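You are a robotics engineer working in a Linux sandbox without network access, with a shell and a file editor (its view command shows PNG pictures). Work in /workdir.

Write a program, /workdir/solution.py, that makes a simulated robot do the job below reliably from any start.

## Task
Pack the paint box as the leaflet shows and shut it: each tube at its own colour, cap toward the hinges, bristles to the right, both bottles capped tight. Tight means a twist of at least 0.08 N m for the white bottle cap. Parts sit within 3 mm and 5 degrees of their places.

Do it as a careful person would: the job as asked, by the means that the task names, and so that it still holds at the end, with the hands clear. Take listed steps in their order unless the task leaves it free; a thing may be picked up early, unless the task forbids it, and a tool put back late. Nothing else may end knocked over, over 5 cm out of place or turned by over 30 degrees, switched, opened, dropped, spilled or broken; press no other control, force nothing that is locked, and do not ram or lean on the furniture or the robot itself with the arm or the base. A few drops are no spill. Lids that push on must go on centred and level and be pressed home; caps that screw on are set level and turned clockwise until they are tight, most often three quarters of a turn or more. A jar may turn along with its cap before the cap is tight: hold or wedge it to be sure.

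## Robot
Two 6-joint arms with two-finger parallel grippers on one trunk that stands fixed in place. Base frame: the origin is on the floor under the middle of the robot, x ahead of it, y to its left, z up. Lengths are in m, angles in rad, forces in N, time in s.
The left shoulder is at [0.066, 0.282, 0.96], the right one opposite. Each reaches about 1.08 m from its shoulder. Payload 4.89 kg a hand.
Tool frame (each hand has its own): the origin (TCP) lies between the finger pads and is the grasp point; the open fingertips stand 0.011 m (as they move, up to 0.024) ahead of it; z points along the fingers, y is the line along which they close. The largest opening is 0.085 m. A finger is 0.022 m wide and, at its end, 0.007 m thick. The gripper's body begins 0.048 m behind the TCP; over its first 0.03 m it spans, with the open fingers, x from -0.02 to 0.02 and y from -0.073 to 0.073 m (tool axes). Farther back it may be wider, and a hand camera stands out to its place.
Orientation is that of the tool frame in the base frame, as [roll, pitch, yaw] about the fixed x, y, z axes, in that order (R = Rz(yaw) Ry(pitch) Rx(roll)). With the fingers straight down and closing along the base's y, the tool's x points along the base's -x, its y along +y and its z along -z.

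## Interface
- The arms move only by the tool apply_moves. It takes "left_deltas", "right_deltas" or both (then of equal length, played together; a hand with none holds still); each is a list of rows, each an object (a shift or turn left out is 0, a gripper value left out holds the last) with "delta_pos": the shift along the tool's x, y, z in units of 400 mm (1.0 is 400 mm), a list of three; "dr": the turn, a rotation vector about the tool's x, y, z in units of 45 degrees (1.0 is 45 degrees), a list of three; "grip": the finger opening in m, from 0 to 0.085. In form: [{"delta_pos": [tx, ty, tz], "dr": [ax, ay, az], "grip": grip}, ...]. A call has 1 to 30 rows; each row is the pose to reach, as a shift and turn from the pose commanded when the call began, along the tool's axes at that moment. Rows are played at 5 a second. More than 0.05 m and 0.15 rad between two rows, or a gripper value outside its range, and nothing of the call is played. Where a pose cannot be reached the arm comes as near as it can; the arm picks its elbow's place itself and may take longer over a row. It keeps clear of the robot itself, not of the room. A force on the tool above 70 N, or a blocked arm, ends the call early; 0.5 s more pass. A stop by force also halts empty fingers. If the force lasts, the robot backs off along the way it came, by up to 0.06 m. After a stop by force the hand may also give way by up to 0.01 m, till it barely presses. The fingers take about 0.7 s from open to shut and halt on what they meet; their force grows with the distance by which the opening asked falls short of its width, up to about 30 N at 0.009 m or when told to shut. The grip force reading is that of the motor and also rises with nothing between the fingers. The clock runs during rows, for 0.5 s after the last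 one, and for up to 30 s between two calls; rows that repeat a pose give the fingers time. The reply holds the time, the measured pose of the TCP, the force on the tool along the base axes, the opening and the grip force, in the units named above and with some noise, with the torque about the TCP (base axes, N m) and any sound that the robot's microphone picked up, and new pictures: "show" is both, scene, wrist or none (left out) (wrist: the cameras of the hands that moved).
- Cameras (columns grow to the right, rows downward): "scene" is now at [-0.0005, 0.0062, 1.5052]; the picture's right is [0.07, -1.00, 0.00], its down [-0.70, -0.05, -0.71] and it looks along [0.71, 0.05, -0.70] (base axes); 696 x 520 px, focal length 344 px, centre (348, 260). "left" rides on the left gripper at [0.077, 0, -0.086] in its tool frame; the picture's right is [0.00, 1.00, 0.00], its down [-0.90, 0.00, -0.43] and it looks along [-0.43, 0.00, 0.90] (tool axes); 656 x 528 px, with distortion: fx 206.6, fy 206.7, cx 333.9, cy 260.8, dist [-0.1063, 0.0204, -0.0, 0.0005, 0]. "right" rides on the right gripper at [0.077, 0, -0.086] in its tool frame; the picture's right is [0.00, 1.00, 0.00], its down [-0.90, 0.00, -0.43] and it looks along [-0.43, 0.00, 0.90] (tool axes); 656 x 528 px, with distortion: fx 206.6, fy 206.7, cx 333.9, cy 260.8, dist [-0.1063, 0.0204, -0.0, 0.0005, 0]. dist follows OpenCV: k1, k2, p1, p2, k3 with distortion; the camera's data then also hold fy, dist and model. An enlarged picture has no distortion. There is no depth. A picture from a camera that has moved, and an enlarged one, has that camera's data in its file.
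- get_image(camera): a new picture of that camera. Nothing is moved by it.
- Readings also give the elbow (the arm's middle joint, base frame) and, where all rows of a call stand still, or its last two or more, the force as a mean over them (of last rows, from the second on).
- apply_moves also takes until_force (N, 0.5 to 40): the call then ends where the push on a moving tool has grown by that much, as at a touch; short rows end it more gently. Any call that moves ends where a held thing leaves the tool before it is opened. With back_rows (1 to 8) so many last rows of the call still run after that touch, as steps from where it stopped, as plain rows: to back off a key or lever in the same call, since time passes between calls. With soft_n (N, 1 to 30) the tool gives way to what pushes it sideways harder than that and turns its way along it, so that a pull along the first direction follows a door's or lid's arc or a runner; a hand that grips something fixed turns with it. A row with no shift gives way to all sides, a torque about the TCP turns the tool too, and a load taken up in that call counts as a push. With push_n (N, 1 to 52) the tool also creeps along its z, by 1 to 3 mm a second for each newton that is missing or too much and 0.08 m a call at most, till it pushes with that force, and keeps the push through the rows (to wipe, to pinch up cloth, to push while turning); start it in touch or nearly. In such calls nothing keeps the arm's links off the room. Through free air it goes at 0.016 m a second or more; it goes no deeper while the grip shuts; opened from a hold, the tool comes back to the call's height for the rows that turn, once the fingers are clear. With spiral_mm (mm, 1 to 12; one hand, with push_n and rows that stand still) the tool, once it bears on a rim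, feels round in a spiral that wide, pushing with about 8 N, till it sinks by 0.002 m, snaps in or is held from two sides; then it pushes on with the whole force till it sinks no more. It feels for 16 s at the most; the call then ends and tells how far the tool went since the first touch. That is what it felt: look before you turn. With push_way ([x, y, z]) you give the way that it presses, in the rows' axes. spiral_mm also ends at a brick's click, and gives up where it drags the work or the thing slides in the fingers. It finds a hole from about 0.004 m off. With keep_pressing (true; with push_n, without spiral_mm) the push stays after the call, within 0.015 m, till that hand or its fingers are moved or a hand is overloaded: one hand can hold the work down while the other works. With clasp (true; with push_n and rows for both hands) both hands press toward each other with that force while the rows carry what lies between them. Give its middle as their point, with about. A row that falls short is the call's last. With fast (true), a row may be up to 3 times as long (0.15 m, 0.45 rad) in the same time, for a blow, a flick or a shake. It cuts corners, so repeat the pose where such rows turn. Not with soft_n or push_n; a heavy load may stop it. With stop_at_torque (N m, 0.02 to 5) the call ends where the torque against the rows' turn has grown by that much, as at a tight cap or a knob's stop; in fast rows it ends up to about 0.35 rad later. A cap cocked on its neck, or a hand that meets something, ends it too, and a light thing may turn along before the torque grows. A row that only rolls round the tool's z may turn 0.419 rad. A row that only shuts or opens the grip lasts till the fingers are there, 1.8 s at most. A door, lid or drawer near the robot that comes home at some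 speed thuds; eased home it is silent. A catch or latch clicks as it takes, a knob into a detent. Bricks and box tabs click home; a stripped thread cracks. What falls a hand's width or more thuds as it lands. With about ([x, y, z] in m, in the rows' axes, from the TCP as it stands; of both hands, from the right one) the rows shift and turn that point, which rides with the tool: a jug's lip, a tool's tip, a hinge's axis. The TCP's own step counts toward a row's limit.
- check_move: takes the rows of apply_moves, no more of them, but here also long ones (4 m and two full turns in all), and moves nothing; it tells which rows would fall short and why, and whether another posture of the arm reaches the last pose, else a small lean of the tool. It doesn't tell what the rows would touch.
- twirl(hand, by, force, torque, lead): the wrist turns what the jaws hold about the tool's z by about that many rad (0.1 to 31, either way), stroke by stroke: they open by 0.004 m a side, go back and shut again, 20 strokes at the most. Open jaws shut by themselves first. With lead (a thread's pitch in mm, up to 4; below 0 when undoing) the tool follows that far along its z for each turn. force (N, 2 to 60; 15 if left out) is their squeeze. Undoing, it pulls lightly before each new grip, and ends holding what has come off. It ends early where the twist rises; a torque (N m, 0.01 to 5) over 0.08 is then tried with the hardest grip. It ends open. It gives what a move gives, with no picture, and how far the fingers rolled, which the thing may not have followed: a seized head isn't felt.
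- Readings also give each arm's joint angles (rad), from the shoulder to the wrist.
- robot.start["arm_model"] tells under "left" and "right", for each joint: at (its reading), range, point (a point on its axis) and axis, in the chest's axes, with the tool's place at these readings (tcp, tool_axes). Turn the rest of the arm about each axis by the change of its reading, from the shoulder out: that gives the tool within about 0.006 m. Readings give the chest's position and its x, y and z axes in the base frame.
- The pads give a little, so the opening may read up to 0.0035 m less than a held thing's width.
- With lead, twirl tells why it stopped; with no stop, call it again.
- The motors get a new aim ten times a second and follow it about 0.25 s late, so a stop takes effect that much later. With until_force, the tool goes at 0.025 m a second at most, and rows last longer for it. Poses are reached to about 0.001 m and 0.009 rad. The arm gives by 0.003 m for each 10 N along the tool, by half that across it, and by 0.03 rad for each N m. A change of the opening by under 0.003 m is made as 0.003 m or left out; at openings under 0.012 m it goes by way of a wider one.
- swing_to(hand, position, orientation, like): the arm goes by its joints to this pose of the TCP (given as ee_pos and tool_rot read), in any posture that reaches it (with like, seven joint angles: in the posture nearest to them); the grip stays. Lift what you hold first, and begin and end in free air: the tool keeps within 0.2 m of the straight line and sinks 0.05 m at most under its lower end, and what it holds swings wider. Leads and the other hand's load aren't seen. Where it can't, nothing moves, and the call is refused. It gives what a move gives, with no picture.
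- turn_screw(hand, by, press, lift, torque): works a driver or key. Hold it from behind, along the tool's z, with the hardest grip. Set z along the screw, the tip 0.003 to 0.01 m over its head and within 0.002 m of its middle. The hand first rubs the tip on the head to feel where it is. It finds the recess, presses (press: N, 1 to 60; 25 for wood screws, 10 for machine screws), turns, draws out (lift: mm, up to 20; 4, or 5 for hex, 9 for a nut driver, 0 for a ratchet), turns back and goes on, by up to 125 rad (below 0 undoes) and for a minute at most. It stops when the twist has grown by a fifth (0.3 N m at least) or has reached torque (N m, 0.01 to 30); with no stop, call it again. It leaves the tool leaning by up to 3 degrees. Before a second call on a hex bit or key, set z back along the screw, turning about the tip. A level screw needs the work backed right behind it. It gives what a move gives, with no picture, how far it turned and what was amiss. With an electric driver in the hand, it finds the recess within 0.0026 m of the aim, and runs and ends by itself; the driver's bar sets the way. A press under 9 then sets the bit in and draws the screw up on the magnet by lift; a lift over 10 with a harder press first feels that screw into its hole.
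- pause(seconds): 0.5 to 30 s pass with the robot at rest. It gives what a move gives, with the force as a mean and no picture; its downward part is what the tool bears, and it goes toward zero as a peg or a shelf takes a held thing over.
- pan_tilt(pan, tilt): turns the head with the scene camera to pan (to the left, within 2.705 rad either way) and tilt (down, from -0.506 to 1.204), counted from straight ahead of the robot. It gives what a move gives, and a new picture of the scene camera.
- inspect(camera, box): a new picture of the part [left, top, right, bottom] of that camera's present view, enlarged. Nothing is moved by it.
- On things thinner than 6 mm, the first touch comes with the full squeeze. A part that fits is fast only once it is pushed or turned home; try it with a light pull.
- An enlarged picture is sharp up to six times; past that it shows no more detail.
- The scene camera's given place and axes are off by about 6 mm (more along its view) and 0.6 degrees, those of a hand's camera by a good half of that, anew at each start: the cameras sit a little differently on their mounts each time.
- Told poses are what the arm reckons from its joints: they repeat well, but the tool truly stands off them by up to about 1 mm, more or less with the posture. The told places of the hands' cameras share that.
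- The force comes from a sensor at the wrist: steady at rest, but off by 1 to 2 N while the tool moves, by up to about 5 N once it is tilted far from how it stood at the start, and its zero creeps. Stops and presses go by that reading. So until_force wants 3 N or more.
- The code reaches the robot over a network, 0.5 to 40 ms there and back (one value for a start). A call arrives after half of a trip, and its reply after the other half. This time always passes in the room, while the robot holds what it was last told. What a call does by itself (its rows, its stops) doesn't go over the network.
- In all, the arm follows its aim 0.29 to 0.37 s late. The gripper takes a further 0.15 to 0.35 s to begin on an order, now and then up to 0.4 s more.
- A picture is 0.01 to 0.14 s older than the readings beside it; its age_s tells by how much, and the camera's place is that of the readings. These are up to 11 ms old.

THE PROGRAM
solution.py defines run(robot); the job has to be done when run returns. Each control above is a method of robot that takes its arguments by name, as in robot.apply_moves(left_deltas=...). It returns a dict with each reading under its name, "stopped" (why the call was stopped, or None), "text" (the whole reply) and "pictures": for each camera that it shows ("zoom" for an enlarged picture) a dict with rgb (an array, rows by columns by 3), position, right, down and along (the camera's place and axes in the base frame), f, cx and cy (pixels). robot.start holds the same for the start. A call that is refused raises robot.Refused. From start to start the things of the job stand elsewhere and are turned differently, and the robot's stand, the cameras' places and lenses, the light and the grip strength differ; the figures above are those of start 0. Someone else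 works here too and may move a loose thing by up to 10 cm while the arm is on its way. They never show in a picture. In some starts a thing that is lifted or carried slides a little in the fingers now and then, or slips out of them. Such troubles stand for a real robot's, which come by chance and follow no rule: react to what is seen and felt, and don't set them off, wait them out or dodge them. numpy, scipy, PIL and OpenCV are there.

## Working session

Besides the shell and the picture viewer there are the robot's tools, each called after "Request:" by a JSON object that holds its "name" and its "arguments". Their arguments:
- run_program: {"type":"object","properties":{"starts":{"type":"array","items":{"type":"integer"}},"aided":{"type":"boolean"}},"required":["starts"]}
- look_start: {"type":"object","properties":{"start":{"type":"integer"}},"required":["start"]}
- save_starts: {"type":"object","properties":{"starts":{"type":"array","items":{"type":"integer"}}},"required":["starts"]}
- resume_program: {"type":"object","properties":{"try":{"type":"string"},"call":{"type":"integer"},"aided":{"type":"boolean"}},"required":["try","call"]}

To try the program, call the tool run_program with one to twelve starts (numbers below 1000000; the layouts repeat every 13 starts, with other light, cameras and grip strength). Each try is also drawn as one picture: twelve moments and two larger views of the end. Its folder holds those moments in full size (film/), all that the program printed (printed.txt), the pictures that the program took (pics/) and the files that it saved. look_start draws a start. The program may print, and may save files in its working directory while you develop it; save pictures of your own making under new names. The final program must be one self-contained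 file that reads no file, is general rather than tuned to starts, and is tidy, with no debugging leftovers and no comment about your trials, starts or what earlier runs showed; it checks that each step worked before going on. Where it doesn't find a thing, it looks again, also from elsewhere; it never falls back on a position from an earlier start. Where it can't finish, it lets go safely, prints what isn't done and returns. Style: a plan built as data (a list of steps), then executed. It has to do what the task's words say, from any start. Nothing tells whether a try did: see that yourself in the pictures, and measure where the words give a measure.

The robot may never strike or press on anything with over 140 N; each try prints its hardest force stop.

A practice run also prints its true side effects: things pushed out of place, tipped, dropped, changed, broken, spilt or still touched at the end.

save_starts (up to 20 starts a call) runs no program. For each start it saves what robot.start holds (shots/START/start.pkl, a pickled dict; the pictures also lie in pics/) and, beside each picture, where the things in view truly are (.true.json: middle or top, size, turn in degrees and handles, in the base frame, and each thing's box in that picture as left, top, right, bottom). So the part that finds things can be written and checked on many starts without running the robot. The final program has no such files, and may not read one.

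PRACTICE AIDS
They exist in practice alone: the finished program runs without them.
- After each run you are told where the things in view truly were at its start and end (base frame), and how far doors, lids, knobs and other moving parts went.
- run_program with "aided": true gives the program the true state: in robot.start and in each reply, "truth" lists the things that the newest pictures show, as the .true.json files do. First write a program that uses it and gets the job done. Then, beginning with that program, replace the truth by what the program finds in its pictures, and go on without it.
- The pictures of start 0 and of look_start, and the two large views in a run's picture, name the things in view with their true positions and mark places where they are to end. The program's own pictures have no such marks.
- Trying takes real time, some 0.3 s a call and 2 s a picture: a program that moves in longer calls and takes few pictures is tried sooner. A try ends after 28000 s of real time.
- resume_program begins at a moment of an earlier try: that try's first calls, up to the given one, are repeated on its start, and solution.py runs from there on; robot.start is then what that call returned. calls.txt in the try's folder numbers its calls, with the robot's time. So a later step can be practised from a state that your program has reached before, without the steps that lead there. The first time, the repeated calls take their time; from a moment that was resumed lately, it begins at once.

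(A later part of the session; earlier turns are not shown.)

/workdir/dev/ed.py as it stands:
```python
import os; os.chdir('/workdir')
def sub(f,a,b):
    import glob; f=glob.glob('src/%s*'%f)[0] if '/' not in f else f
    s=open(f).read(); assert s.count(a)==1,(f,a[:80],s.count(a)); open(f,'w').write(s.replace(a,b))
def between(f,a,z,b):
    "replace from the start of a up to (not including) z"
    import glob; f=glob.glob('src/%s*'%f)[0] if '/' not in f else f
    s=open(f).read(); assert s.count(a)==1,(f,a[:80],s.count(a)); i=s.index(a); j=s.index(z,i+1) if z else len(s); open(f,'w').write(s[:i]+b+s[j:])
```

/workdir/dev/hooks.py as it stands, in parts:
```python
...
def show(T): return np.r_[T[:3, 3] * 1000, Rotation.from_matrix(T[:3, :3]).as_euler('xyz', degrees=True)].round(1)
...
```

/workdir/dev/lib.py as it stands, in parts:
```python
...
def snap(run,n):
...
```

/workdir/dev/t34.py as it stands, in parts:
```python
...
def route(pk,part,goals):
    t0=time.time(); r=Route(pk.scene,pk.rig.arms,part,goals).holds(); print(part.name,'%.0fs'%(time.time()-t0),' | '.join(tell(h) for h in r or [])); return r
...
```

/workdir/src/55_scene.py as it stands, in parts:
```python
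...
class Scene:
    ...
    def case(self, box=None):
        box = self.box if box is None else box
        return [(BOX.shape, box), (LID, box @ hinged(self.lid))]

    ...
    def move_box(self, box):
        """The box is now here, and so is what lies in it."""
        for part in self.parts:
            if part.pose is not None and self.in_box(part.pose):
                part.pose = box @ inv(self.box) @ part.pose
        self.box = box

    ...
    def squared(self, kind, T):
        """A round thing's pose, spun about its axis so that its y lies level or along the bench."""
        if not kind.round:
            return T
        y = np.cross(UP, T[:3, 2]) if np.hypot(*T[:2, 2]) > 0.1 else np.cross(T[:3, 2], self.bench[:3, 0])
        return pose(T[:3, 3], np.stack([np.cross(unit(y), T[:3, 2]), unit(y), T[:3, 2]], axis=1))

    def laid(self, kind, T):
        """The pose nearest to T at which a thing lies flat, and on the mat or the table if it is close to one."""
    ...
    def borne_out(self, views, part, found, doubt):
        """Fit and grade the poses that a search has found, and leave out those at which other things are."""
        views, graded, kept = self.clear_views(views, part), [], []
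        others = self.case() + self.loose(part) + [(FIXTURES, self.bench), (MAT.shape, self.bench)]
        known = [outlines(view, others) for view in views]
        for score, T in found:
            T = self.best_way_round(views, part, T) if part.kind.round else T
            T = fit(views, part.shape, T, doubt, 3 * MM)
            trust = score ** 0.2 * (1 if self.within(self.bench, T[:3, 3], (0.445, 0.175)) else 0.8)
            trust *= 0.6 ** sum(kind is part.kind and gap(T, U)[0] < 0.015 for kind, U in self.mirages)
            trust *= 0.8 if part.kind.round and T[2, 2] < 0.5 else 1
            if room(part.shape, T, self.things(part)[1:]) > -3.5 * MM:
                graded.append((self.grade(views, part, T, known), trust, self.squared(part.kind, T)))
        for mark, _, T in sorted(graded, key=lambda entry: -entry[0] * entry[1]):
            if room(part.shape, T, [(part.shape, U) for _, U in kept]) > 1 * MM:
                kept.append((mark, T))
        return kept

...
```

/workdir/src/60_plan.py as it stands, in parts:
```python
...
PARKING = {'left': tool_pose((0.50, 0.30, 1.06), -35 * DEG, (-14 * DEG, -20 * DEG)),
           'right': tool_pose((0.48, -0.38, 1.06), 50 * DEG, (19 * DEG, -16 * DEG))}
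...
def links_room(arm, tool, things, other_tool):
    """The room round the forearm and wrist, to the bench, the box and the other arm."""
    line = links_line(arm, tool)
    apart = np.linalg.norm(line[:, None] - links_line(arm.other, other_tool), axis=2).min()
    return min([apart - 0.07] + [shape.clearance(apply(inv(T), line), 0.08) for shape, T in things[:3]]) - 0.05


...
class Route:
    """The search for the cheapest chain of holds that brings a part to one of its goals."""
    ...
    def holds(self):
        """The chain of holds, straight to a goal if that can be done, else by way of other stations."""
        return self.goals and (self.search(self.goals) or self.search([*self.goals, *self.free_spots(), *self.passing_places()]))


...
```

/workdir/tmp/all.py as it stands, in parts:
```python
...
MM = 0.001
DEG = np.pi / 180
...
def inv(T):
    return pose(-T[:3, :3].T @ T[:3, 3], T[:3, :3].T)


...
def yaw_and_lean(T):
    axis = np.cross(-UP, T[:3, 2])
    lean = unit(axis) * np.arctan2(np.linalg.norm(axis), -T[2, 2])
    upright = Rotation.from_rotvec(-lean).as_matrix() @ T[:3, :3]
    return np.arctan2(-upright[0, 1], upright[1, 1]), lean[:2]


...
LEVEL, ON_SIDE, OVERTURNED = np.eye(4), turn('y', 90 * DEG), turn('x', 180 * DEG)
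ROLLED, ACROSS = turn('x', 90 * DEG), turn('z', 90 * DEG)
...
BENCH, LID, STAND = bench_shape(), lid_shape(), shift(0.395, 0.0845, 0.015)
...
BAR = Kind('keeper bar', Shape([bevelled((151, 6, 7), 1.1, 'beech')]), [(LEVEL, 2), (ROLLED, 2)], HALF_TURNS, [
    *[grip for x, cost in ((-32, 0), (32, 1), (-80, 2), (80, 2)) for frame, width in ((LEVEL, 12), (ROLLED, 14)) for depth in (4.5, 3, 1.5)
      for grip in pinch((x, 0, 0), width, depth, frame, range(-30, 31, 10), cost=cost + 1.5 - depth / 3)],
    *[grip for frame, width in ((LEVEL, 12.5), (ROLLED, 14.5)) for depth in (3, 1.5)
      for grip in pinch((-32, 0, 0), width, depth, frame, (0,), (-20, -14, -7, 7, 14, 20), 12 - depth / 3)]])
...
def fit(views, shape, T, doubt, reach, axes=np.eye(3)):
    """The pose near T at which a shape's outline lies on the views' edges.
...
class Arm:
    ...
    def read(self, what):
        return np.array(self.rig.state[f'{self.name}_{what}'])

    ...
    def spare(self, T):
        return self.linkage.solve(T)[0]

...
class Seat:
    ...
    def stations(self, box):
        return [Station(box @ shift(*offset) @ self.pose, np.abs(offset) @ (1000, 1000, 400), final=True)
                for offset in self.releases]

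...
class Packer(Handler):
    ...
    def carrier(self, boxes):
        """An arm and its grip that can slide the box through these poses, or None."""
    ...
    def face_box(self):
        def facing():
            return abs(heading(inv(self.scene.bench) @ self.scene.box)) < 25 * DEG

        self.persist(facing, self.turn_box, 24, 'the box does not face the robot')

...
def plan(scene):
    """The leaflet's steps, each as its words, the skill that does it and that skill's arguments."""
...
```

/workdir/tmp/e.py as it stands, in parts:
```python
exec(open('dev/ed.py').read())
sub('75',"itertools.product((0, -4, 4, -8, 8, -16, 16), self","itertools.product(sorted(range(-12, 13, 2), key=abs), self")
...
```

```bash
cd /workdir; python - <<'E'
exec(open('dev/ed.py').read())
sub('25','''for frame, width in ((LEVEL, 12.5), (ROLLED, 14.5)) for depth in (3, 1.5)''','''for frame, width in ((LEVEL, 13), (ROLLED, 14.5)) for depth in (3, 1.5, 0)''')
sub('55','''            T = fit(views, part.shape, T, doubt, 3 * MM)
''','''            T = fit(views, part.shape, T, doubt, 3 * MM)
            flat = self.laid(part.kind, T)
            T = flat if abs(flat[2, 3] - T[2, 3]) < 2 * MM and flat[2, :3] @ self.squared(part.kind, T)[2, :3] > np.cos(4 * DEG) else T
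''')
E
cat > tmp/t.py <<'E'
__name__='x'; exec(open('dev/t34.py').read())
for r in ('021_start24','021_start21','021_start25'):
  pk=snap(r,1); S=pk.scene
  if r!='021_start25': S.bar.pose=S.laid(BAR,S.bar.pose)
  def slide(boxes):
      c=pk.carrier(boxes); print(' slide',c[0].name,(yaw_and_lean(S.box@c[1])[1]/DEG).round(),show(inv(S.bench)@boxes[-1])[[0,1,5]],'room',min(links_room(c[0],b@c[1],[(BENCH,S.bench)]+S.case(b),PARKING[c[0].other.name]) for b in [S.box]+boxes).round(3),'spare',c[0].spare(np.array([S.box]+boxes)@c[1]).min().round(3)); S.move_box(boxes[-1])
  def adv(part,goals):
      h=route(pk,part,goals); part.pose=h[-1].part_pose
  pk.slide_box=slide; pk.advance=adv; pk.recover=lambda t:1/0; print(r); pk.face_box()
  for step in plan(S)[2:10]:
      h=Route(S,pk.rig.arms,step[2],step[3].stations(S.box)).holds(); print([round(float(q.cost),1) for q in h or []],end=' '); step[2].pose=S.box@step[3].pose
  print()
E
python tmp/t.py 2>&1 | cut -c1-150; sed -n '/== step 13/,/== step 17/p' runs/021_start21/log.txt | grep -v "box v\|jaws\|  err " | cut -c1-190
```

```text
021_start24
keeper bar 1s 
Traceback (most recent call last):
  File "/workdir/tmp/t.py", line 9, in <module>
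    pk.slide_box=slide; pk.advance=adv; pk.recover=lambda t:1/0; print(r); pk.face_box()
                                                                           ~~~~~~~~~~~^^
  File "/workdir/tmp/all.py", line 1911, in face_box
    self.persist(facing, self.turn_box, 24, 'the box does not face the robot')
    ~~~~~~~~~~~~^^^^^^^^^^^^^^^^^^^^^^^^^^^^^^^^^^^^^^^^^^^^^^^^^^^^^^^^^^^^^^
  File "/workdir/tmp/all.py", line 1797, in persist
    attempt()
    ~~~~~~~^^
  File "/workdir/tmp/all.py", line 1905, in turn_box
    self.advance(blockers[0], goals)
    ~~~~~~~~~~~~^^^^^^^^^^^^^^^^^^^^
  File "/workdir/tmp/t.py", line 8, in adv
    h=route(pk,part,goals); part.pose=h[-1].part_pose
                                      ~^^^^
TypeError: 'NoneType' object is not subscriptable
  733/449 == step 13 stand a bottle in its socket
  733/449 route bottle 0s 
  733/449 TROUBLE there is no way to move the bottle [63, 75] [79, 75]
  740/454   find_near v129 bottle [10, 11, 12, 17] [1030.1  -96.7  755.6  -92.5   89.8  -67.5] err [ 0.1 -0.7 -0.4]
  740/454 route bottle 0s 
  740/454   drag ('right', array([1014.4,  -96.7,  796. , -180. ,   40. , -180. ]), array([ -0., -30.,   0.]))
  749/458   settled v131 bottle [72, 72, 69] [ 0.2  0.2  0.3  0.1 -0.   0.2]
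  753/460    > apply_moves stopped in row 9 (right hand): touch
  753/460   feel 11.1 [-0.4 -0.5 11.1] [1.5 0.3 1.1]
  759/461   press [ 0.3 -0.3  0.8] [0.3 1.4 2.7] [-0. -0.  0.]
  765/466   find_near v133 bottle [54, 69, 72, 72] [1030.4 -126.5  756.  -139.8   89.9 -114.4] err [ 0.4 -1.5  0. ]
  765/466 route bottle 0s r(1.02,-0.13) y-155 l13/-27 o12 c1.6 | r(0.62,-0.06) y-1 l1/30 o6 c0.9 | r(0.59,-0.06) y-1 l-1/-40 o12 c1.2 | r(0.76,0.02) y-84 l50/6 o6 c1.8
  777/471   settled v135 bottle [58, 57, 56] [ 0.   0.4  0.1 -0.1 -0.1  0.1]
  782/474   feel 0.6 [0.  0.5 0.6] [0.1 0.6 0.2]
  785/476 route bottle 0s r(0.62,-0.06) y-2 l0/30 o6 c0.6 | r(0.59,-0.06) y-1 l-1/-40 o12 c1.2 | r(0.76,0.02) y-84 l50/6 o6 c1.8
  799/479    > apply_moves stopped in row 25 (right hand): touch
  799/479   feel 2.1 [-0.2 -0.3  2.1] [-0.2  0.9  1.9]
  802/481 route bottle 0s r(0.59,-0.06) y-1 l-1/-40 o12 c1.2 | r(0.76,0.02) y-84 l50/6 o6 c1.8
  806/485   settled v137 bottle [57, 57, 56] [ 0.5  0.2  0.   0.1 -0.   0. ]
  810/487   feel -0.3 [ 0.2  0.3 -0.3] [0.2 0.5 0.5]
  813/489 route bottle 0s r(0.76,0.02) y-84 l50/6 o6 c1.8
  819/492   load v139 [68, 69] [-0.7 -0.4  0.4 -0.  -0.   0. ] err [-0.3 -0.8 -0.4]
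  821/495   load v141 [71, 72] [-0.2  0.7  0.3 -0.1 -0.  -0. ] err [ 0.5 -0.8 -0. ]
  829/500   feel 0.1 [0.7 0.2 0.1] [ 0.3  3.4 -0.7]
  835/507   settled v144 bottle [47, 47, 47] [-0.2 -0.   0.1  0.3  0.2 -0.1]
  835/507 seated bottle True [47] [-0.8  0.1  0.4 -0.  -0.   0.1] err [-0.1 -0.2 -1. ]
  835/507 == step 14 stand a bottle in its socket
  835/507 route bottle 0s r(0.91,-0.17) y-21 l-0/-2 o12 c0.1 | r(0.77,-0.02) y-84 l0/0 o6 c0.3
  841/511   settled v146 bottle [67, 67, 66] [ 2.4 -0.6  0.2  1.8  0.2 -0.8]
  844/513   feel 0.4 [0.4 0.  0.4] [0.4 0.5 1.5]
  848/515 route bottle 0s r(0.77,-0.02) y-84 l-0/0 o6 c0.3
  851/518   load v148 [71, 72] [-0.6  0.1  0.5 -0.1 -0.   0.1] err [ 0.4 -0.8 -0.6]
  854/521   load v150 [71, 72] [ 0.   0.1 -0.  -0.1  0.   0.1] err [ 0.3 -0.8 -0.8]
  862/526   feel -0.2 [-0.6 -0.3 -0.2] [0.2 0.2 0.8]
  867/533   settled v153 bottle [34, 34, 34] [-0.4 -0.   0.3  0.1  0.   0.1]
  867/533 TROUBLE the bottle is not where it was [34, 34] [79, 79]
  876/540   find_near v156 bottle [34, 51, 51, 51] [765.3 -18.8 783.1   0.1  -0.    6.5] err [-0.7 -0.8  0.1]
  876/540 seated bottle True [6] [-0.4 -0.4  0.1  0.1 -0.  89.9] err [-0.7 -0.8  0.1]
  876/540 == step 15 screw a cap on tight
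  876/540 route cap 0s r(0.85,-0.16) y-1 l0/-0 o12 c0.2 | r(0.76,0.03) y7 l-0/-0 o6 c0.0
  887/544   settled v158 cap [24, 24, 34] [-1.8  1.   1.  -0.4 -0.1 -0. ]
  887/544 TROUBLE the cap is not where it was [24, 34] [50, 70]
  897/551   find_near v161 cap [37, 38, 74, 79] [ 856.7 -102.9  759.3   -0.2    1.6  -91.5] 
  897/551 route cap 0s r(0.86,-0.10) y-1 l2/0 o12 c0.0 | r(0.76,0.03) y7 l0/0 o6 c0.0
  908/555   settled v163 cap [47, 46, 61] [ 0.1  0.1 -0.1  0.2 -1.6  0. ]
  908/555     
  915/560   feel -0.6 [-0.5  0.3 -0.6] [-0.2 -0.2  0.5]
  918/562 route cap 0s r(0.76,0.03) y6 l0/-0 o6 c0.0
  920/565   load v165 [72, 72] [ 0.3 -0.   0.1 -0.  -0.  -0. ] 
  922/568   load v167 [73, 78] [-0. -0.  0.  0. -0. -0.] 
  929/573   feel -0.1 [-0.5  0.  -0.1] [ 0.1 -0.4  2.5]
  932/576 seated cap True [55] [-0.4 -0.4  1.   1.5  0.2 -1. ] 
  946/585   feel 0.5 [0.4 0.  0.5] [0.7 0.4 1.1]
  987/586    > twirl fingers rolled: 8.447 | strokes: 5 | stopped: the twist at the wrist rose to the torque asked for
  994/592   settled v171 cap [50, 50, 69] [ 0.5  0.2 -2.8  2.   0.3 -6.9]
  994/592     
  994/592 seated cap True [69] [ 0.2 -0.2  0.6  2.   0.4 -7.9] 
  994/592 == step 16 screw a cap on tight
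  994/592 route cap 0s r(0.86,-0.10) y-1 l0/-1 o12 c0.3 | r(0.77,-0.02) y6 l-0/-0 o6 c0.0
 1005/598   settled v173 cap [3, 4, 4] [-7.9 -3.   2.1  0.6 -0.6 -0. ]
 1005/598 TROUBLE the cap is not where it was [4, 4] [4, 4]
 1015/605   find_near v176 cap [28, 32, 36, 45] [847.3  -6.5 758.    1.8  -2.  -91.5] 
 1015/605 seated cap False [3] [ -2.9  81.7 -50.5   1.8  -2.   -8.2] 
 1015/605 route cap 2s 
 1015/605   drag None
 1015/605 TROUBLE there is no way to move the cap [0, 3] [36, 16]
 1044/616   found v180 ('cap', [854.0, -164.0, 759.0])
 1044/616 route cap 0s r(0.85,-0.16) y-1 l-0/-0 o12 c0.0 | r(0.77,-0.02) y7 l-0/-0 o6 c0.0
 1052/620   settled v182 cap [42, 42, 60] [-0.9  0.9  0.  -0.4  0.2  0. ]
 1052/620     
 1056/622   feel 0.1 [ 0.5 -0.2  0.1] [0.  0.3 0.7]
 1059/624 route cap 0s r(0.77,-0.02) y7 l0/-0 o6 c0.0
 1060/627   load v184 [79, 79] [ 0.1 -0.  -0.1 -0.   0.  -0. ] 
 1062/630   load v186 [76, 76] [-0.   0.   0.1  0.  -0.  -0. ] 
 1069/635   feel -0.3 [ 0.6  0.3 -0.3] [-1.4 -0.4  0.3]
 1072/638 seated cap True [63] [ 0.   0.1  0.7  1.   0.4 -2. ] 
 1080/645   feel 0.1 [-0.1 -0.4  0.1] [-0.1 -0.3  1. ]
 1130/646    > twirl fingers rolled: 9.198 | strokes: 6 | stopped: the twist at the wrist rose to the torque asked for
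 1135/652   settled v190 cap [57, 57, 57] [ -0.3  -0.1  -2.8 179.3  -9.4  -0.4]
 1135/652     
 1135/652 seated cap False [57] [ -0.3   0.   -0.3 179.5   0.2  -8. ] 
 1135/652 seated cap False [57] [ -0.3   0.   -2.8 179.5   0.2  -8. ] 
 1135/652 seated cap False [57] [ -0.3   0.   -0.3 179.5   0.2  -8. ] 
 1135/652 seated cap False [57] [ -0.3   0.   -5.3 179.5   0.2  -8. ] 
 1135/652 route cap 3s r(0.77,-0.03) y-62 l53/29 o12 c2.5 | r(0.59,-0.00) y-1 l-1/-30 o6 c0.6 | l(0.62,-0.00) y-1 l1/30 o12 c0.6 | l(0.75,-0.02) y7 l7/-60 o6 c2.4
 1145/656   settled v192 cap [66, 71, 72] [  -0.2    0.1   -0.1 -179.5   -0.1    0.3]
 1145/656     
 1145/656 seated cap False [72] [ -0.6  -0.1  -5.2   0.   -0.  -68.1] 
 1145/656 route cap 0s l(0.77,-0.02) y-1 l-0/-0 o7 c0.4 | l(0.77,-0.02) y7 l0/-0 o6 c0.0
 1158/662   settled v194 cap [55, 54, 71] [-0.1  0.7  0.1  0.   0.  60. ]
 1158/662     
 1162/664   feel -0.3 [ 0.5  0.2 -0.3] [ 0.5 -0.2  1.1]
 1165/666 route cap 0s l(0.77,-0.02) y7 l0/-0 o6 c0.0
 1166/669   load v196 [81, 82] [-0.1  0.  -0.   0.   0.   0. ] 
 1168/672   load v198 [74, 78] [ 0.3  0.1 -0.2  0.   0.   0. ] 
 1175/677    > apply_moves stopped in row 5 (left hand): touch
 1175/677   feel 6.8 [0.5 0.3 6.8] [1.  0.8 1.1]
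 1176/678   press [-0.3 -0.3  6.8] [0.2 1.2 4.1] [-0.1  0.1 -0. ]
 1178/679   press [0.8 0.  6.9] [2.1 0.7 5.2] [-0.   0.1 -0. ]
 1180/680   press [-0.4  0.8  6.8] [-0.1  0.7  4.9] [-0.1  0.1 -0.1]
 1182/681   press [-0.2 -1.1  6.9] [ 0.6 -1.8  4.6] [-0.1  0.1 -0. ]
 1184/682   press [-1.6 -0.7  6.7] [-4.   0.1  4.3] [-0.1  0.4 -0.1]
 1186/683   press [1.  0.1 6.8] [1.9 0.1 4. ] [-0.   0.1 -0. ]
 1188/684   press [-0.   0.6  6.7] [-0.6  0.9  4.6] [-0.1  0.1 -0.1]
 1191/685   press [ 0.1 -2.2  6.8] [ 0.5 -4.5  4.8] [-0.2  0.1 -0.1]
 1192/686 TROUBLE the cap did not go in [54, 71] [74, 78]
 1194/687 route cap 0s l(0.77,-0.02) y7 l0/-0 o6 c0.0
 1195/690   load v200 [80, 86] [-0.1 -0.1 -0.   0.   0.   0. ] 
 1196/693   load v202 [73, 73] [ 0.3  0.1 -0.2  0.   0.   0. ] 
 1203/698    > apply_moves stopped in row 5 (left hand): touch
 1203/698   feel 7.1 [-0.2  0.5  7.1] [0.5 0.7 1.8]
 1204/699   press [-1.1  0.2  7.1] [-2.3  1.2  5.2] [-0.1  0.3 -0.1]
 1206/700   press [0.2 0.2 7. ] [1.8 1.3 3.8] [-0.2  0.1 -0. ]
 1208/701   press [-0.2  0.4  6.8] [-0.1  1.   3.9] [-0.1  0.1 -0. ]
 1210/702   press [-0.3 -1.3  6.6] [-0.7 -1.4  5.1] [-0.2  0.1 -0. ]
 1212/703   press [-1.9 -0.9  6.6] [-4.4  0.7  4.6] [-0.1  0.2 -0.1]
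 1215/704   press [ 0.3 -0.2  6.5] [0.4 0.5 4.7] [-0.   0.1 -0. ]
 1217/705   press [-0.1 -0.1  6.7] [0.3 0.2 4.3] [-0.1  0.  -0. ]
 1219/706   press [ 0.1 -2.1  6.9] [-0.1 -3.5  5.4] [-0.2  0.1 -0.1]
 1220/707 TROUBLE the cap did not go in [54, 71] [73, 73]
 1225/710    > apply_moves stopped in row 4 (left hand): touch
 1225/710   feel 43.7 [ 0.   0.2 43.7] [ 1.  -0.3  0.6]
 1242/720   find_near v205 cap [30, 32, 34, 35] [615.5  -3.3 786.4   0.6   0.2 -91.5] 
 1242/720 route cap 0s l(0.62,-0.00) y-1 l0/-1 o12 c0.0 | l(0.77,-0.02) y6 l-0/-0 o6 c0.0
 1254/725   settled v207 cap [53, 55, 71] [-0.8  0.6  0.1 -0.6 -0.2 -0. ]
 1254/725     
 1260/729   feel 0.9 [-0.7  0.3  0.9] [0.3 0.5 0.4]
 1263/731 route cap 0s l(0.77,-0.02) y6 l-0/-0 o6 c0.0
 1265/734   load v209 [66, 67] [ 1.   0.   0.2  0.  -0.   0. ] 
 1267/737   load v211 [71, 72] [-0.8 -0.  -0.1  0.   0.   0. ] 
 1274/742    > apply_moves stopped in row 7 (left hand): touch
 1274/742   feel 4.9 [0.5 0.1 4.9] [0.  0.1 1.2]
 1275/743   press [-0.9 -0.1  4.8] [-1.   0.5  4.5] [-0.  -0.  -0.1]
 1277/744   press [1.1 0.4 4.8] [4.  0.6 5.5] [ 0.  -0.2 -0.1]
 1279/745   press [-0.2  1.4  4.8] [0.9 2.8 4.5] [ 0.1 -0.1 -0.1]
 1280/746   press [-0.  -0.8  4.8] [ 3.  -1.4  4. ] [-0.1 -0.1 -0.1]
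 1283/747   press [-2.  -0.2  4.6] [-4.2  0.9  5.7] [-0.1  0.2 -0.1]
 1285/748   press [0.9 0.3 5.5] [4.6 0.  4. ] [-0.  -0.2 -0.1]
 1287/749   press [-1.4  1.8  4.2] [-1.6  5.   3.4] [ 0.1  0.  -0.2]
 1290/751   feel -0.9 [-1.2  0.5 -0.9] [0.1 3.2 1.4]
 1292/754 seated cap True [69] [-0.7 -1.8 -1.   0.3  0.1 -0. ] 
 1308/763   feel -0.8 [ 1.  -0.5 -0.8] [-0.4  0.1  0.7]
 1321/764    > twirl fingers rolled: 0.017 | strokes: 2 | stopped: the twist at the wrist rose to the torque asked for
 1326/770   settled v215 cap [50, 51, 71] [ 0.5  1.5 -2.8  1.7  0.9 -7.9]
 1326/770     
 1326/770 seated cap True [71] [-0.1 -0.2  0.5  1.7  1.  -7.9] 
 1326/770 == step 17 lay a brush in the racks
```

```bash
cd /workdir && wc -l src/*.py && cat src/10_geom.py src/20_hand.py src/25_shapes.py
```

```text
   160 src/10_geom.py
    90 src/20_hand.py
   158 src/25_shapes.py
   272 src/30_vision.py
   157 src/35_search.py
    40 src/40_kin.py
   139 src/50_arm.py
   214 src/55_scene.py
   218 src/60_plan.py
   150 src/70_skills.py
   215 src/72_handling.py
   165 src/75_closing.py
    38 src/80_plan.py
  2016 total
"""Pack the paint box as its leaflet shows, and shut it.

Things are found by fitting their shapes to the pictures of the hand cameras. Grasps are chosen by
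reach and clearance, and every step is checked by eye and by feel before the next one begins.
Shapes are written in mm; everything else is in m and rad, and poses are 4 x 4 matrices.
"""
import copy
import functools
import heapq
import itertools

import cv2
import numpy as np
from scipy.optimize import linear_sum_assignment
from scipy.spatial import ConvexHull
from scipy.spatial.transform import Rotation

MM = 0.001
DEG = np.pi / 180
UP = np.array([0.0, 0.0, 1.0])


# ---------------------------------------------------------------------------------- geometry

def pose(position=(0, 0, 0), axes=np.eye(3)):
    T = np.eye(4)
    T[:3, :3], T[:3, 3] = axes, position
    return T


def shift(x=0.0, y=0.0, z=0.0):
    return pose((x, y, z))


def turn(axis, angle):
    return pose(axes=Rotation.from_euler(axis, angle).as_matrix())


def nudge(six):
    """The pose of a shift followed by a rotation vector."""
    return pose(six[:3], Rotation.from_rotvec(six[3:6]).as_matrix())


def six_of(T):
    return np.r_[T[:3, 3], Rotation.from_matrix(T[:3, :3]).as_rotvec()]


def inv(T):
    return pose(-T[:3, :3].T @ T[:3, 3], T[:3, :3].T)


def apply(T, points):
    return np.asarray(points) @ T[:3, :3].T + T[:3, 3]


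def unit(v):
    return v / np.maximum(np.linalg.norm(v, axis=-1, keepdims=True), 1e-12)


def gap(A, B):
    """Distance and angle between two poses."""
    six = six_of(inv(A) @ B)
    return np.linalg.norm(six[:3]), np.linalg.norm(six[3:])


def heading(T):
    return np.arctan2(T[1, 0], T[0, 0])


def levelled(T, height):
    return pose((*T[:2, 3], height)) @ turn('z', heading(T))


class Solid:
    """A convex body of one colour, given by its corners in mm."""

    def __init__(self, corners, colour=None):
        hull = ConvexHull(np.asarray(corners, float) * MM)
        self.corners, self.colour = hull.points[hull.vertices], colour
        self.planes = hull.equations[np.unique(hull.equations.round(6), axis=0, return_index=True)[1]]
        self.edges = []
        for face, others in enumerate(hull.neighbors):
            for corner, other in enumerate(others):
                normals = hull.equations[[face, other], :3]
                if other > face and normals[0] @ normals[1] < 0.99999:
                    self.edges.append(np.r_[hull.points[np.delete(hull.simplices[face], corner)], normals])


def block(xs, ys, zs, colour=None):
    return Solid(list(itertools.product(xs, ys, zs)), colour)


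def ring(axis, at, half_a, half_b=None, sides=24):
    """The corners of an ellipse round an axis (0, 1 or 2), at a place along that axis."""
    angles = np.arange(sides) * 2 * np.pi / sides
    flat = np.c_[half_a * np.cos(angles), (half_a if half_b is None else half_b) * np.sin(angles)]
    return np.insert(flat, axis, at, axis=1)


def lathe(axis, colour, *sections):
    return Solid(np.vstack([ring(axis, *section) for section in sections]), colour)


def spread(start, end, spacing):
    count = max(1, int(round(np.linalg.norm(end - start) / spacing)))
    return start + (end - start) * ((np.arange(count) + 0.5) / count)[:, None]


class Shape:
    """A rigid thing made of convex solids, with sample points along its edges."""

    def __init__(self, solids, spacing=2 * MM):
        self.solids = solids
        self.corners = np.vstack([solid.corners for solid in solids])
        self.low = np.array([solid.corners.min(0) for solid in solids])
        self.high = np.array([solid.corners.max(0) for solid in solids])
        rows = [np.r_[point, unit(edge[1] - edge[0]), edge[2], edge[3], index]
                for index, solid in enumerate(solids) for edge in solid.edges
                for point in spread(edge[0], edge[1], spacing)]
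        self.points, self.tangents, self.side_a, self.side_b, owner = np.split(np.array(rows), [3, 6, 9, 12], axis=1)
        self.owner = owner[:, 0].astype(int)
        self.crease = np.sum(self.side_a * self.side_b, axis=1) < np.cos(28 * DEG)

    def cast(self, eye, rays):
        """For rays from one point: how far along each the shape is met, on which solid, and its normal there."""
        reach, which, normal = np.full(len(rays), np.inf), np.full(len(rays), -1), np.zeros((len(rays), 3))
        middles = (self.low + self.high) / 2 - eye
        spare = np.sum(middles ** 2 - (self.high - self.low) ** 2 / 4, axis=1)
        passing = np.maximum(middles @ unit(rays).T, 0) ** 2 > spare[:, None]
        for index in np.flatnonzero(passing.any(1)):
            solid, near = self.solids[index], np.flatnonzero(passing[index])
            slope = rays[near] @ solid.planes[:, :3].T
            slope[np.abs(slope) < 1e-12] = 1e-12
            at = -(solid.planes[:, :3] @ eye + solid.planes[:, 3]) / slope
            entries = np.where(slope < 0, at, -np.inf)
            enter, leave = entries.max(1), np.where(slope > 0, at, np.inf).min(1)
            met = (enter < leave) & (enter > 0) & (enter < reach[near])
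            reach[near[met]], which[near[met]] = enter[met], index
            normal[near[met]] = solid.planes[entries[met].argmax(1), :3]
        return reach, which, normal

    def clearance(self, points, limit):
        """About how far the nearest of the points is outside the shape (negative inside), up to a limit."""
        points = points[np.all((points > self.low.min(0) - limit) & (points < self.high.max(0) + limit), axis=1)]
        if len(points) == 0:
            return limit
        near = np.all((self.high > points.min(0) - limit) & (self.low < points.max(0) + limit), axis=1)
        planes = [self.solids[index].planes for index in np.flatnonzero(near)]
        return min([limit] + [(points @ p[:, :3].T + p[:, 3]).max(1).min() for p in planes])


def room(shape, T, things, limit=0.02):
    """About how much room is left between a shape and other things, up to a limit."""
    for other, U in things:
        between = inv(U) @ T
        corners = apply(between, shape.corners)
        if np.all(corners.max(0) > other.low.min(0) - limit) and np.all(corners.min(0) < other.high.max(0) + limit):
            limit = other.clearance(apply(between, shape.points), limit) if limit > 0 else limit
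            limit = shape.clearance(apply(inv(between), other.points), limit) if limit > 0 else limit
    return limit


# ---------------------------------------------------------------------------------- the hand

OPEN = 0.085
MOUNT = pose((0.077, 0, -0.086)) @ turn('y', -25.5 * DEG) @ turn('z', 90 * DEG)
PAD = ((11, -37.2), (11, -3.1), (8.8, 0))
BACKING = [(7.5, out, z) for out, z in ((6, -3), (13.5, -7), (13.5, -45), (6, -45))]


def tip_ahead(width):
    """How far the fingertips stand ahead of the TCP at an opening."""
    return np.sqrt(0.05715 ** 2 - (width / 2 - 0.006) ** 2) - 0.0325


def finger_solids(width, profile, colour=None):
    """A solid on each finger, from (half breadth, distance out from the pad's face, height over its tip)."""
    half, tip = width / 2 / MM, tip_ahead(width) / MM
    return [Solid([(s * x, side * (half + out), tip + z) for s in (-1, 1) for x, out, z in profile], colour)
            for side in (-1, 1)]


@functools.lru_cache(maxsize=None)
def pad_shape(opening):
    """The finger ends as their camera sees them, at an opening in mm."""
    layers = [([(x, out, z) for x, z in PAD for out in outs], colour)
              for outs, colour in (((0.15, 1.7), 'skin'), ((1.7, 6.85), 'pad'))] + [(BACKING, 'backing')]
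    return Shape([solid for layer in layers for solid in finger_solids(opening * MM, *layer)], spacing=1 * MM)


@functools.lru_cache(maxsize=None)
def hand_shape(opening):
    """The gripper with its camera, at an opening in mm."""
    width = opening * MM
    solids = finger_solids(width, [(x, out, z) for x, z in PAD for out in (0, 6.7)]) + finger_solids(width, BACKING)
    half, tip, knuckle = opening / 2, tip_ahead(width) / MM, min(68.5, 62.5 + opening / 8)
    outer = [(half + out, tip + z) for out, z in ((0, -37), (14, -37.5), (26.5, -42.5), (30.5, -45.5))]
    links = ((13.5, outer + [(knuckle, -60 - opening / 4), (knuckle, -80), (38, -90)]),
             (19.5, [(half, tip - 36), (half + 13.5, tip - 36), (22, -85), (6, -85)]))
    solids += [Solid([(s * breadth, side * y, z) for s in (-1, 1) for y, z in corners])
               for breadth, corners in links for side in (-1, 1)]
    solids += [block((-20, 20), (-43, 43), (-100, -48)), lathe(2, None, (-95, 39), (-165, 39)),
               block((30, 103), (-18, 18), (-118, -84)), block((-58, -30), (-18, 18), (-124, -84))]
    return Shape(solids, spacing=3 * MM)


@functools.lru_cache(maxsize=None)
def finger_screen(opening):
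    """What of the gripper hides things from its own camera, at an opening in mm."""
    width = opening * MM
    solids = finger_solids(width, [(12, out, z) for out in (-0.8, 15.5) for z in (1, -45)])
    solids += finger_solids(width, [(21, -1, -33), (21, 38, -33), (21, 3 - opening / 2, -80), (21, 75 - opening / 2, -80)])
    return Shape(solids + [block((-24, 24), (-75, 75), (-70, -44))], spacing=1)


def tool_pose(position, yaw=0.0, lean=(0.0, 0.0)):
    """Fingers down, turned by yaw, then leant by a level rotation vector."""
    return pose(position, Rotation.from_rotvec([*lean, 0]).as_matrix() @ turn('z', yaw)[:3, :3] @ np.diag([-1.0, 1, -1]))


def yaw_and_lean(T):
    axis = np.cross(-UP, T[:3, 2])
    lean = unit(axis) * np.arctan2(np.linalg.norm(axis), -T[2, 2])
    upright = Rotation.from_rotvec(-lean).as_matrix() @ T[:3, :3]
    return np.arctan2(-upright[0, 1], upright[1, 1]), lean[:2]


class Grip:
    """A way to hold a thing: the tool's pose in the thing's frame, and the thing's width there."""

    def __init__(self, T, width, cost):
        self.pose, self.width, self.cost = T, width, cost

    def centred(self, T):
        """A thing's pose in the tool's frame, after the closing fingers have brought it to their middle."""
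        return shift(y=-(T @ self.pose)[1, 3]) @ T


def pinch(centre, width, depth, frame=np.eye(4), leans=range(-60, 61, 10), rolls=(0,), cost=0.0):
    """Grips on a point of a thing (in mm), with the pads reaching a depth beyond that point.

    The fingers come down the frame's z and close along its y; they lean about y and roll about x, in degrees.
    """
    grips = []
    for lean, roll in itertools.product(leans, rolls):
        sin, cos, aside = abs(np.sin(lean * DEG)), np.cos(lean * DEG), np.clip(-lean / 5, -5, 5)
        bite = max(2.5, (depth + sin * abs(aside) - max(sin * x + cos * z for x, z in PAD)) / cos)
        T = pose(np.array(centre) * MM) @ frame @ tool_pose((0, 0, 0)) @ turn('x', roll * DEG) @ turn('y', lean * DEG)
        grips.append(Grip(T @ shift(-aside * MM, 0, bite * MM - tip_ahead(width * MM)), width * MM, cost + abs(roll) / 40))
    return grips


# ---------------------------------------------------------------------------------- the things

def bevelled(half, bevel, colour):
    """A block about the origin with its edges taken off."""
    return Solid([np.array(signs) * (np.array(half) - bevel * (np.arange(3) != axis))
                  for signs in itertools.product((-1, 1), repeat=3) for axis in range(3)], colour)


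def wall(axis, colour, outer, inner, ends, sides=24):
    """A hollow cylinder, as staves."""
    rings = [ring(axis, at, radius, sides=sides) for at in ends for radius in (outer, inner)]
    return [Solid([points[i + k - 1] for points in rings for k in (0, 1)], colour) for i in range(sides)]


SLOTS = -126.9 + 36.25 * np.arange(8)
BAR_NOTCH, DIVIDER_GROOVE, RACKS, NOTCHES = 13.2, 10.55, (-124.5, -67.7), (-28, -54, -80)
SOCKETS, SOCKET_ROW = (40.4, 83.7, 129.5), -54


def box_shape():
    """The box without its lid: x runs to its right, y toward its hinges, z up from its underside."""
    solids = [block((-160, 160), (-102, 102), (0, 6), 'walnut'), block((-152, 152), (-14, -2), (6, 24), 'any')]
    for side in (-1, 1):
        ends = (side * 146, side * 152)
        solids += [block((-160, 160), (side * 94, side * 102), (0, 38), 'walnut'),
                   block((side * 152, side * 160), (-102, 102), (0, 38), 'walnut'),
                   block(ends, (BAR_NOTCH - 14.5, BAR_NOTCH + 14.5), (18, 22.3), 'beech')]
        solids += [block(ends, (BAR_NOTCH + s * 6.5, BAR_NOTCH + s * 14.5), (18, 33), 'beech') for s in (-1, 1)]
        solids += [block((DIVIDER_GROOVE + side * 2.45, DIVIDER_GROOVE + side * 6.95), ys, (6, 30), 'beech')
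                   for ys in ((-22, -14), (-94, -86))]
    solids += [block((x - 1.4, x + 1.4), (-2, 94), (6, 13), 'beech') for x in -145 + 36.25 * np.arange(9)]
    teeth = np.r_[-14, [y + s * 5.3 for y in NOTCHES for s in (1, -1)], -94].reshape(-1, 2)
    for x in RACKS:
        solids += [block((x - 3.45, x + 3.45), ys, (6, top), 'beech')
                   for ys, top in [((-94, -14), 26)] + [(ys, 31) for ys in teeth]]
    webs = np.r_[17.5, [x + s * 16.6 for x in SOCKETS for s in (-1, 1)], 152].reshape(-1, 2)
    solids += [block(xs, (-94, -14), (6, 18), 'beech') for xs in webs]
    solids += [block((17.5, 152), (SOCKET_ROW + s * 16.6, SOCKET_ROW + s * 40), (6, 18), 'beech') for s in (-1, 1)]
    rim = ring(2, 0, 16.7)[:, :2]
    for a, b in zip(rim, np.roll(rim, 1, axis=0)):
        corners = a, b, a * 16.8 / np.abs(a).max(), b * 16.8 / np.abs(b).max()
        solids.append(Solid([(x + SOCKETS[0], y + SOCKET_ROW, z) for x, y in corners for z in (6, 18)], 'beech'))
    return Shape(solids)


def hinged(angle):
    """The lid's pose on the box."""
    return shift(0, 0.1043, 0.038) @ turn('x', -angle)


def lid_shape():
    """The lid with its tab, from the middle of its hinges."""
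    solids = [block((-160, 160), (-206.3, -2.3), (28, 34), 'walnut'), block((-20, 20), (-220.3, -206.3), (12.7, 15.8), 'any')]
    solids += [block((-160, 160), ys, (0.3, 34), 'walnut') for ys in ((-206.3, -198.3), (-10.3, -2.3))]
    return Shape(solids + [block(xs, (-206.3, -2.3), (0.3, 34), 'walnut') for xs in ((-160, -152), (152, 160))])


def tube_shape():
    """A paint tube, with its cap toward y."""
    def at(y):
        part = (y + 41) / 68.1
        return y, 14.6 - 4.6 * part, 0.6 + 9.4 * part

    return Shape([block((-14.6, 14.6), (-43.9, -41), (-0.6, 0.6), 'any'), lathe(1, 'paint', at(-41), at(-23.1)),
                  lathe(1, 'label', at(-23.1), at(-9.8)), lathe(1, 'paint', at(-9.8), at(27.1)),
                  lathe(1, 'any', (27.1, 10), (32.1, 4.1)), lathe(1, 'black', (32.1, 6.3), (42.8, 5.7))], 1.5 * MM)


def bottle_shape():
    body = [(i * half, j * half, z) for half, z in ((15, -25), (16, -24), (16, 8.2), (13.1, 12.8))
            for i in (-1, 1) for j in (-1, 1)]
    return Shape([Solid(body, 'amber'), lathe(2, 'amber', (12.8, 8.1), (22.7, 8.1), (25, 6.1)),
                  lathe(2, 'white', (24, 6.1), (25.05, 6.1)), block((-12.1, 12.1), (-16.05, 16.05), (-10.5, 2.5), 'label'),
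                  block((-16.05, 16.05), (-12.1, 12.1), (-10.5, 2.5), 'label')], 1.5 * MM)


def brush_shape():
    """A brush, with its bristles toward x."""
    return Shape([lathe(0, 'black', (-72.5, 2.1), (-54.6, 4.3), (14, 4.3)), lathe(0, 'any', (14, 4.3), (56.8, 5.6, 2.1)),
                  lathe(0, 'bristle', (56.8, 5.6, 2.1), (72.5, 6, 0.8))], 1.5 * MM)


def dipper_shape():
    return Shape(wall(2, 'steel', 16, 14.6, (-13, 15)) + [lathe(2, 'steel', (-15, 14), (-14.4, 15.4), (-13, 16))], 1.5 * MM)


def cap_shape():
    return Shape(wall(2, 'white', 12.5, 9, (-7.1, 5)) + [lathe(2, 'white', (5, 12.5), (5.9, 12.5), (6.75, 12.15), (7.1, 11.3))], 1.5 * MM)


def bench_shape():
    """The table and what belongs on it or stands round it, from the middle of the mat's top."""
    solids = [block((-429, 429), (-159, 159), (-12, 0)), block((-610, 610), (-265, 520), (-60, -12)),
              block((-900, -628), (-900, 900), (-100, 900)), block((-520, -150), (210, 380), (-12, 265)),
              block((-105, 150), (185, 480), (-12, 25))]
    solids += [block((395 + side * 2.5, 395 + side * 11), (64.5, 104.5), (0, 10)) for side in (-1, 1)]
    solids += [block((x - 4, x + 4), (-137, -34), (0, 17)) for x in (255, 316)]
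    return Shape(solids, spacing=5 * MM)


class Kind:
    """A sort of thing: its shape, how it can lie on a table, and the turns that leave it the same.

    Each lie is an orientation with the number of like headings in a full turn (0 if it is round).
    """

    def __init__(self, name, shape, lies, twins=(), grips=(), squeeze=9 * MM):
        self.name, self.shape, self.grips, self.squeeze = name, shape, grips, squeeze
        self.twins = [np.eye(4), *twins]
        self.lies = [(shift(z=-apply(T, shape.corners)[:, 2].min()) @ T, fold) for T, fold in lies]
        self.radius = np.linalg.norm(shape.corners, axis=1).max()
        self.round = lies[0][1] == 0


def from_the_side(width, length, depth, at=0):
    """Grips on a lying jar: across it, or by its two ends."""
    leans = range(-60, 61, 10)
    return [grip for way in (LEVEL, turn('z', np.pi)) for grip in
            pinch((0, 0, at), width, depth, ON_SIDE @ way, leans, cost=0.3)
            + pinch((0, 0, 0), length, depth, ON_SIDE @ ACROSS @ way, leans, cost=1)]


TABLE_TOP, MAT_TOP = 0.740, 0.752
TABLE_CORNERS = (0.48, -0.72), (1.16, 0.72)
LEVEL, ON_SIDE, OVERTURNED = np.eye(4), turn('y', 90 * DEG), turn('x', 180 * DEG)
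ROLLED, ACROSS = turn('x', 90 * DEG), turn('z', 90 * DEG)
HALF_TURNS = [turn(axis, np.pi) for axis in 'xyz']
SPINS = [turn('z', k * 30 * DEG) for k in range(1, 12)]

BENCH, LID, STAND = bench_shape(), lid_shape(), shift(0.395, 0.0845, 0.015)
BACKDROP, FIXTURES, REST = Shape(BENCH.solids[3:5], spacing=1), Shape(BENCH.solids[5:]), Shape(BENCH.solids[7:])
MAT = Kind('mat', Shape([block((-429, 429), (-159, 159), (-12, 0), 'mat')], 4 * MM), [(LEVEL, 2)])
BOX = Kind('box', box_shape(), [(LEVEL, 1)])
RESTING_TUBE = turn('x', 7.9 * DEG)
TUBE = Kind('tube', tube_shape(), [(RESTING_TUBE, 1)], HALF_TURNS[1:2], [
    grip for way in (90, -90) for depth, step, cost in ((4.5, 5, 0), (2, 10, 2)) for grip in pinch(
        (0, 25, 0), 21.5, depth, inv(RESTING_TUBE) @ turn('z', way * DEG), range(-50, 51, step), (0, -10, 10, -20, 20), cost)],
    squeeze=4.5 * MM)
BAR = Kind('keeper bar', Shape([bevelled((151, 6, 7), 1.1, 'beech')]), [(LEVEL, 2), (ROLLED, 2)], HALF_TURNS, [
    *[grip for x, cost in ((-32, 0), (32, 1), (-80, 2), (80, 2)) for frame, width in ((LEVEL, 12), (ROLLED, 14)) for depth in (4.5, 3, 1.5)
      for grip in pinch((x, 0, 0), width, depth, frame, range(-30, 31, 10), cost=cost + 1.5 - depth / 3)],
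    *[grip for frame, width in ((LEVEL, 13), (ROLLED, 14.5)) for depth in (3, 1.5, 0)
      for grip in pinch((-32, 0, 0), width, depth, frame, (0,), (-20, -14, -7, 7, 14, 20), 12 - depth / 3)]])
DIVIDER = Kind('divider', Shape([bevelled((2, 39.5, 15), 0.8, 'beech')]), [(LEVEL, 2), (ON_SIDE, 2)], HALF_TURNS, [
    *pinch((0, 0, 6), 4, 6, ACROSS), *pinch((0, 24, 6), 4, 6, ACROSS, cost=1), *pinch((0, -24, 6), 4, 6, ACROSS, cost=1),
    *[grip for y in (-22, 22) for grip in pinch((0, y, 0), 30, 1.5, ON_SIDE @ ACROSS, (-10, 0, 10), cost=1)]])
DIPPER = Kind('dipper', dipper_shape(), [(LEVEL, 0), (OVERTURNED, 0), (ON_SIDE, 1)], SPINS, [
    *pinch((0, 0, 7), 32, 7), *pinch((0, 0, -7), 32, 7, OVERTURNED), *from_the_side(32, 30, 7)])
BOTTLE = Kind('bottle', bottle_shape(), [(LEVEL, 4), (ON_SIDE, 1)], SPINS[2::3], [
    *pinch((0, 0, 0), 32, 8), *from_the_side(32, 50, 7, at=-6),
    *[grip for way in (0, 45) for grip in pinch((0, 0, 19), 16.2, 4.5, turn('z', way * DEG), range(-40, 41, 10), cost=1.5)]])
CAP = Kind('cap', cap_shape(), [(LEVEL, 0), (OVERTURNED, 0), (ON_SIDE, 1)], SPINS, [
    *pinch((0, 0, 0), 25, 5), *pinch((0, 0, 0), 25, 5, OVERTURNED), *from_the_side(25, 14.2, 5)])
BRUSH = Kind('brush', brush_shape(), [(LEVEL, 1)], HALF_TURNS[:1], [
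    grip for way in (0, 180) for depth, cost in ((6, 0), (3, 0.7)) for grip in
    pinch((-16, 0, 0), 8.6, depth, turn('z', way * DEG), range(-50, 51, 10), (0, -12, 12, -24, 24), cost)])
```

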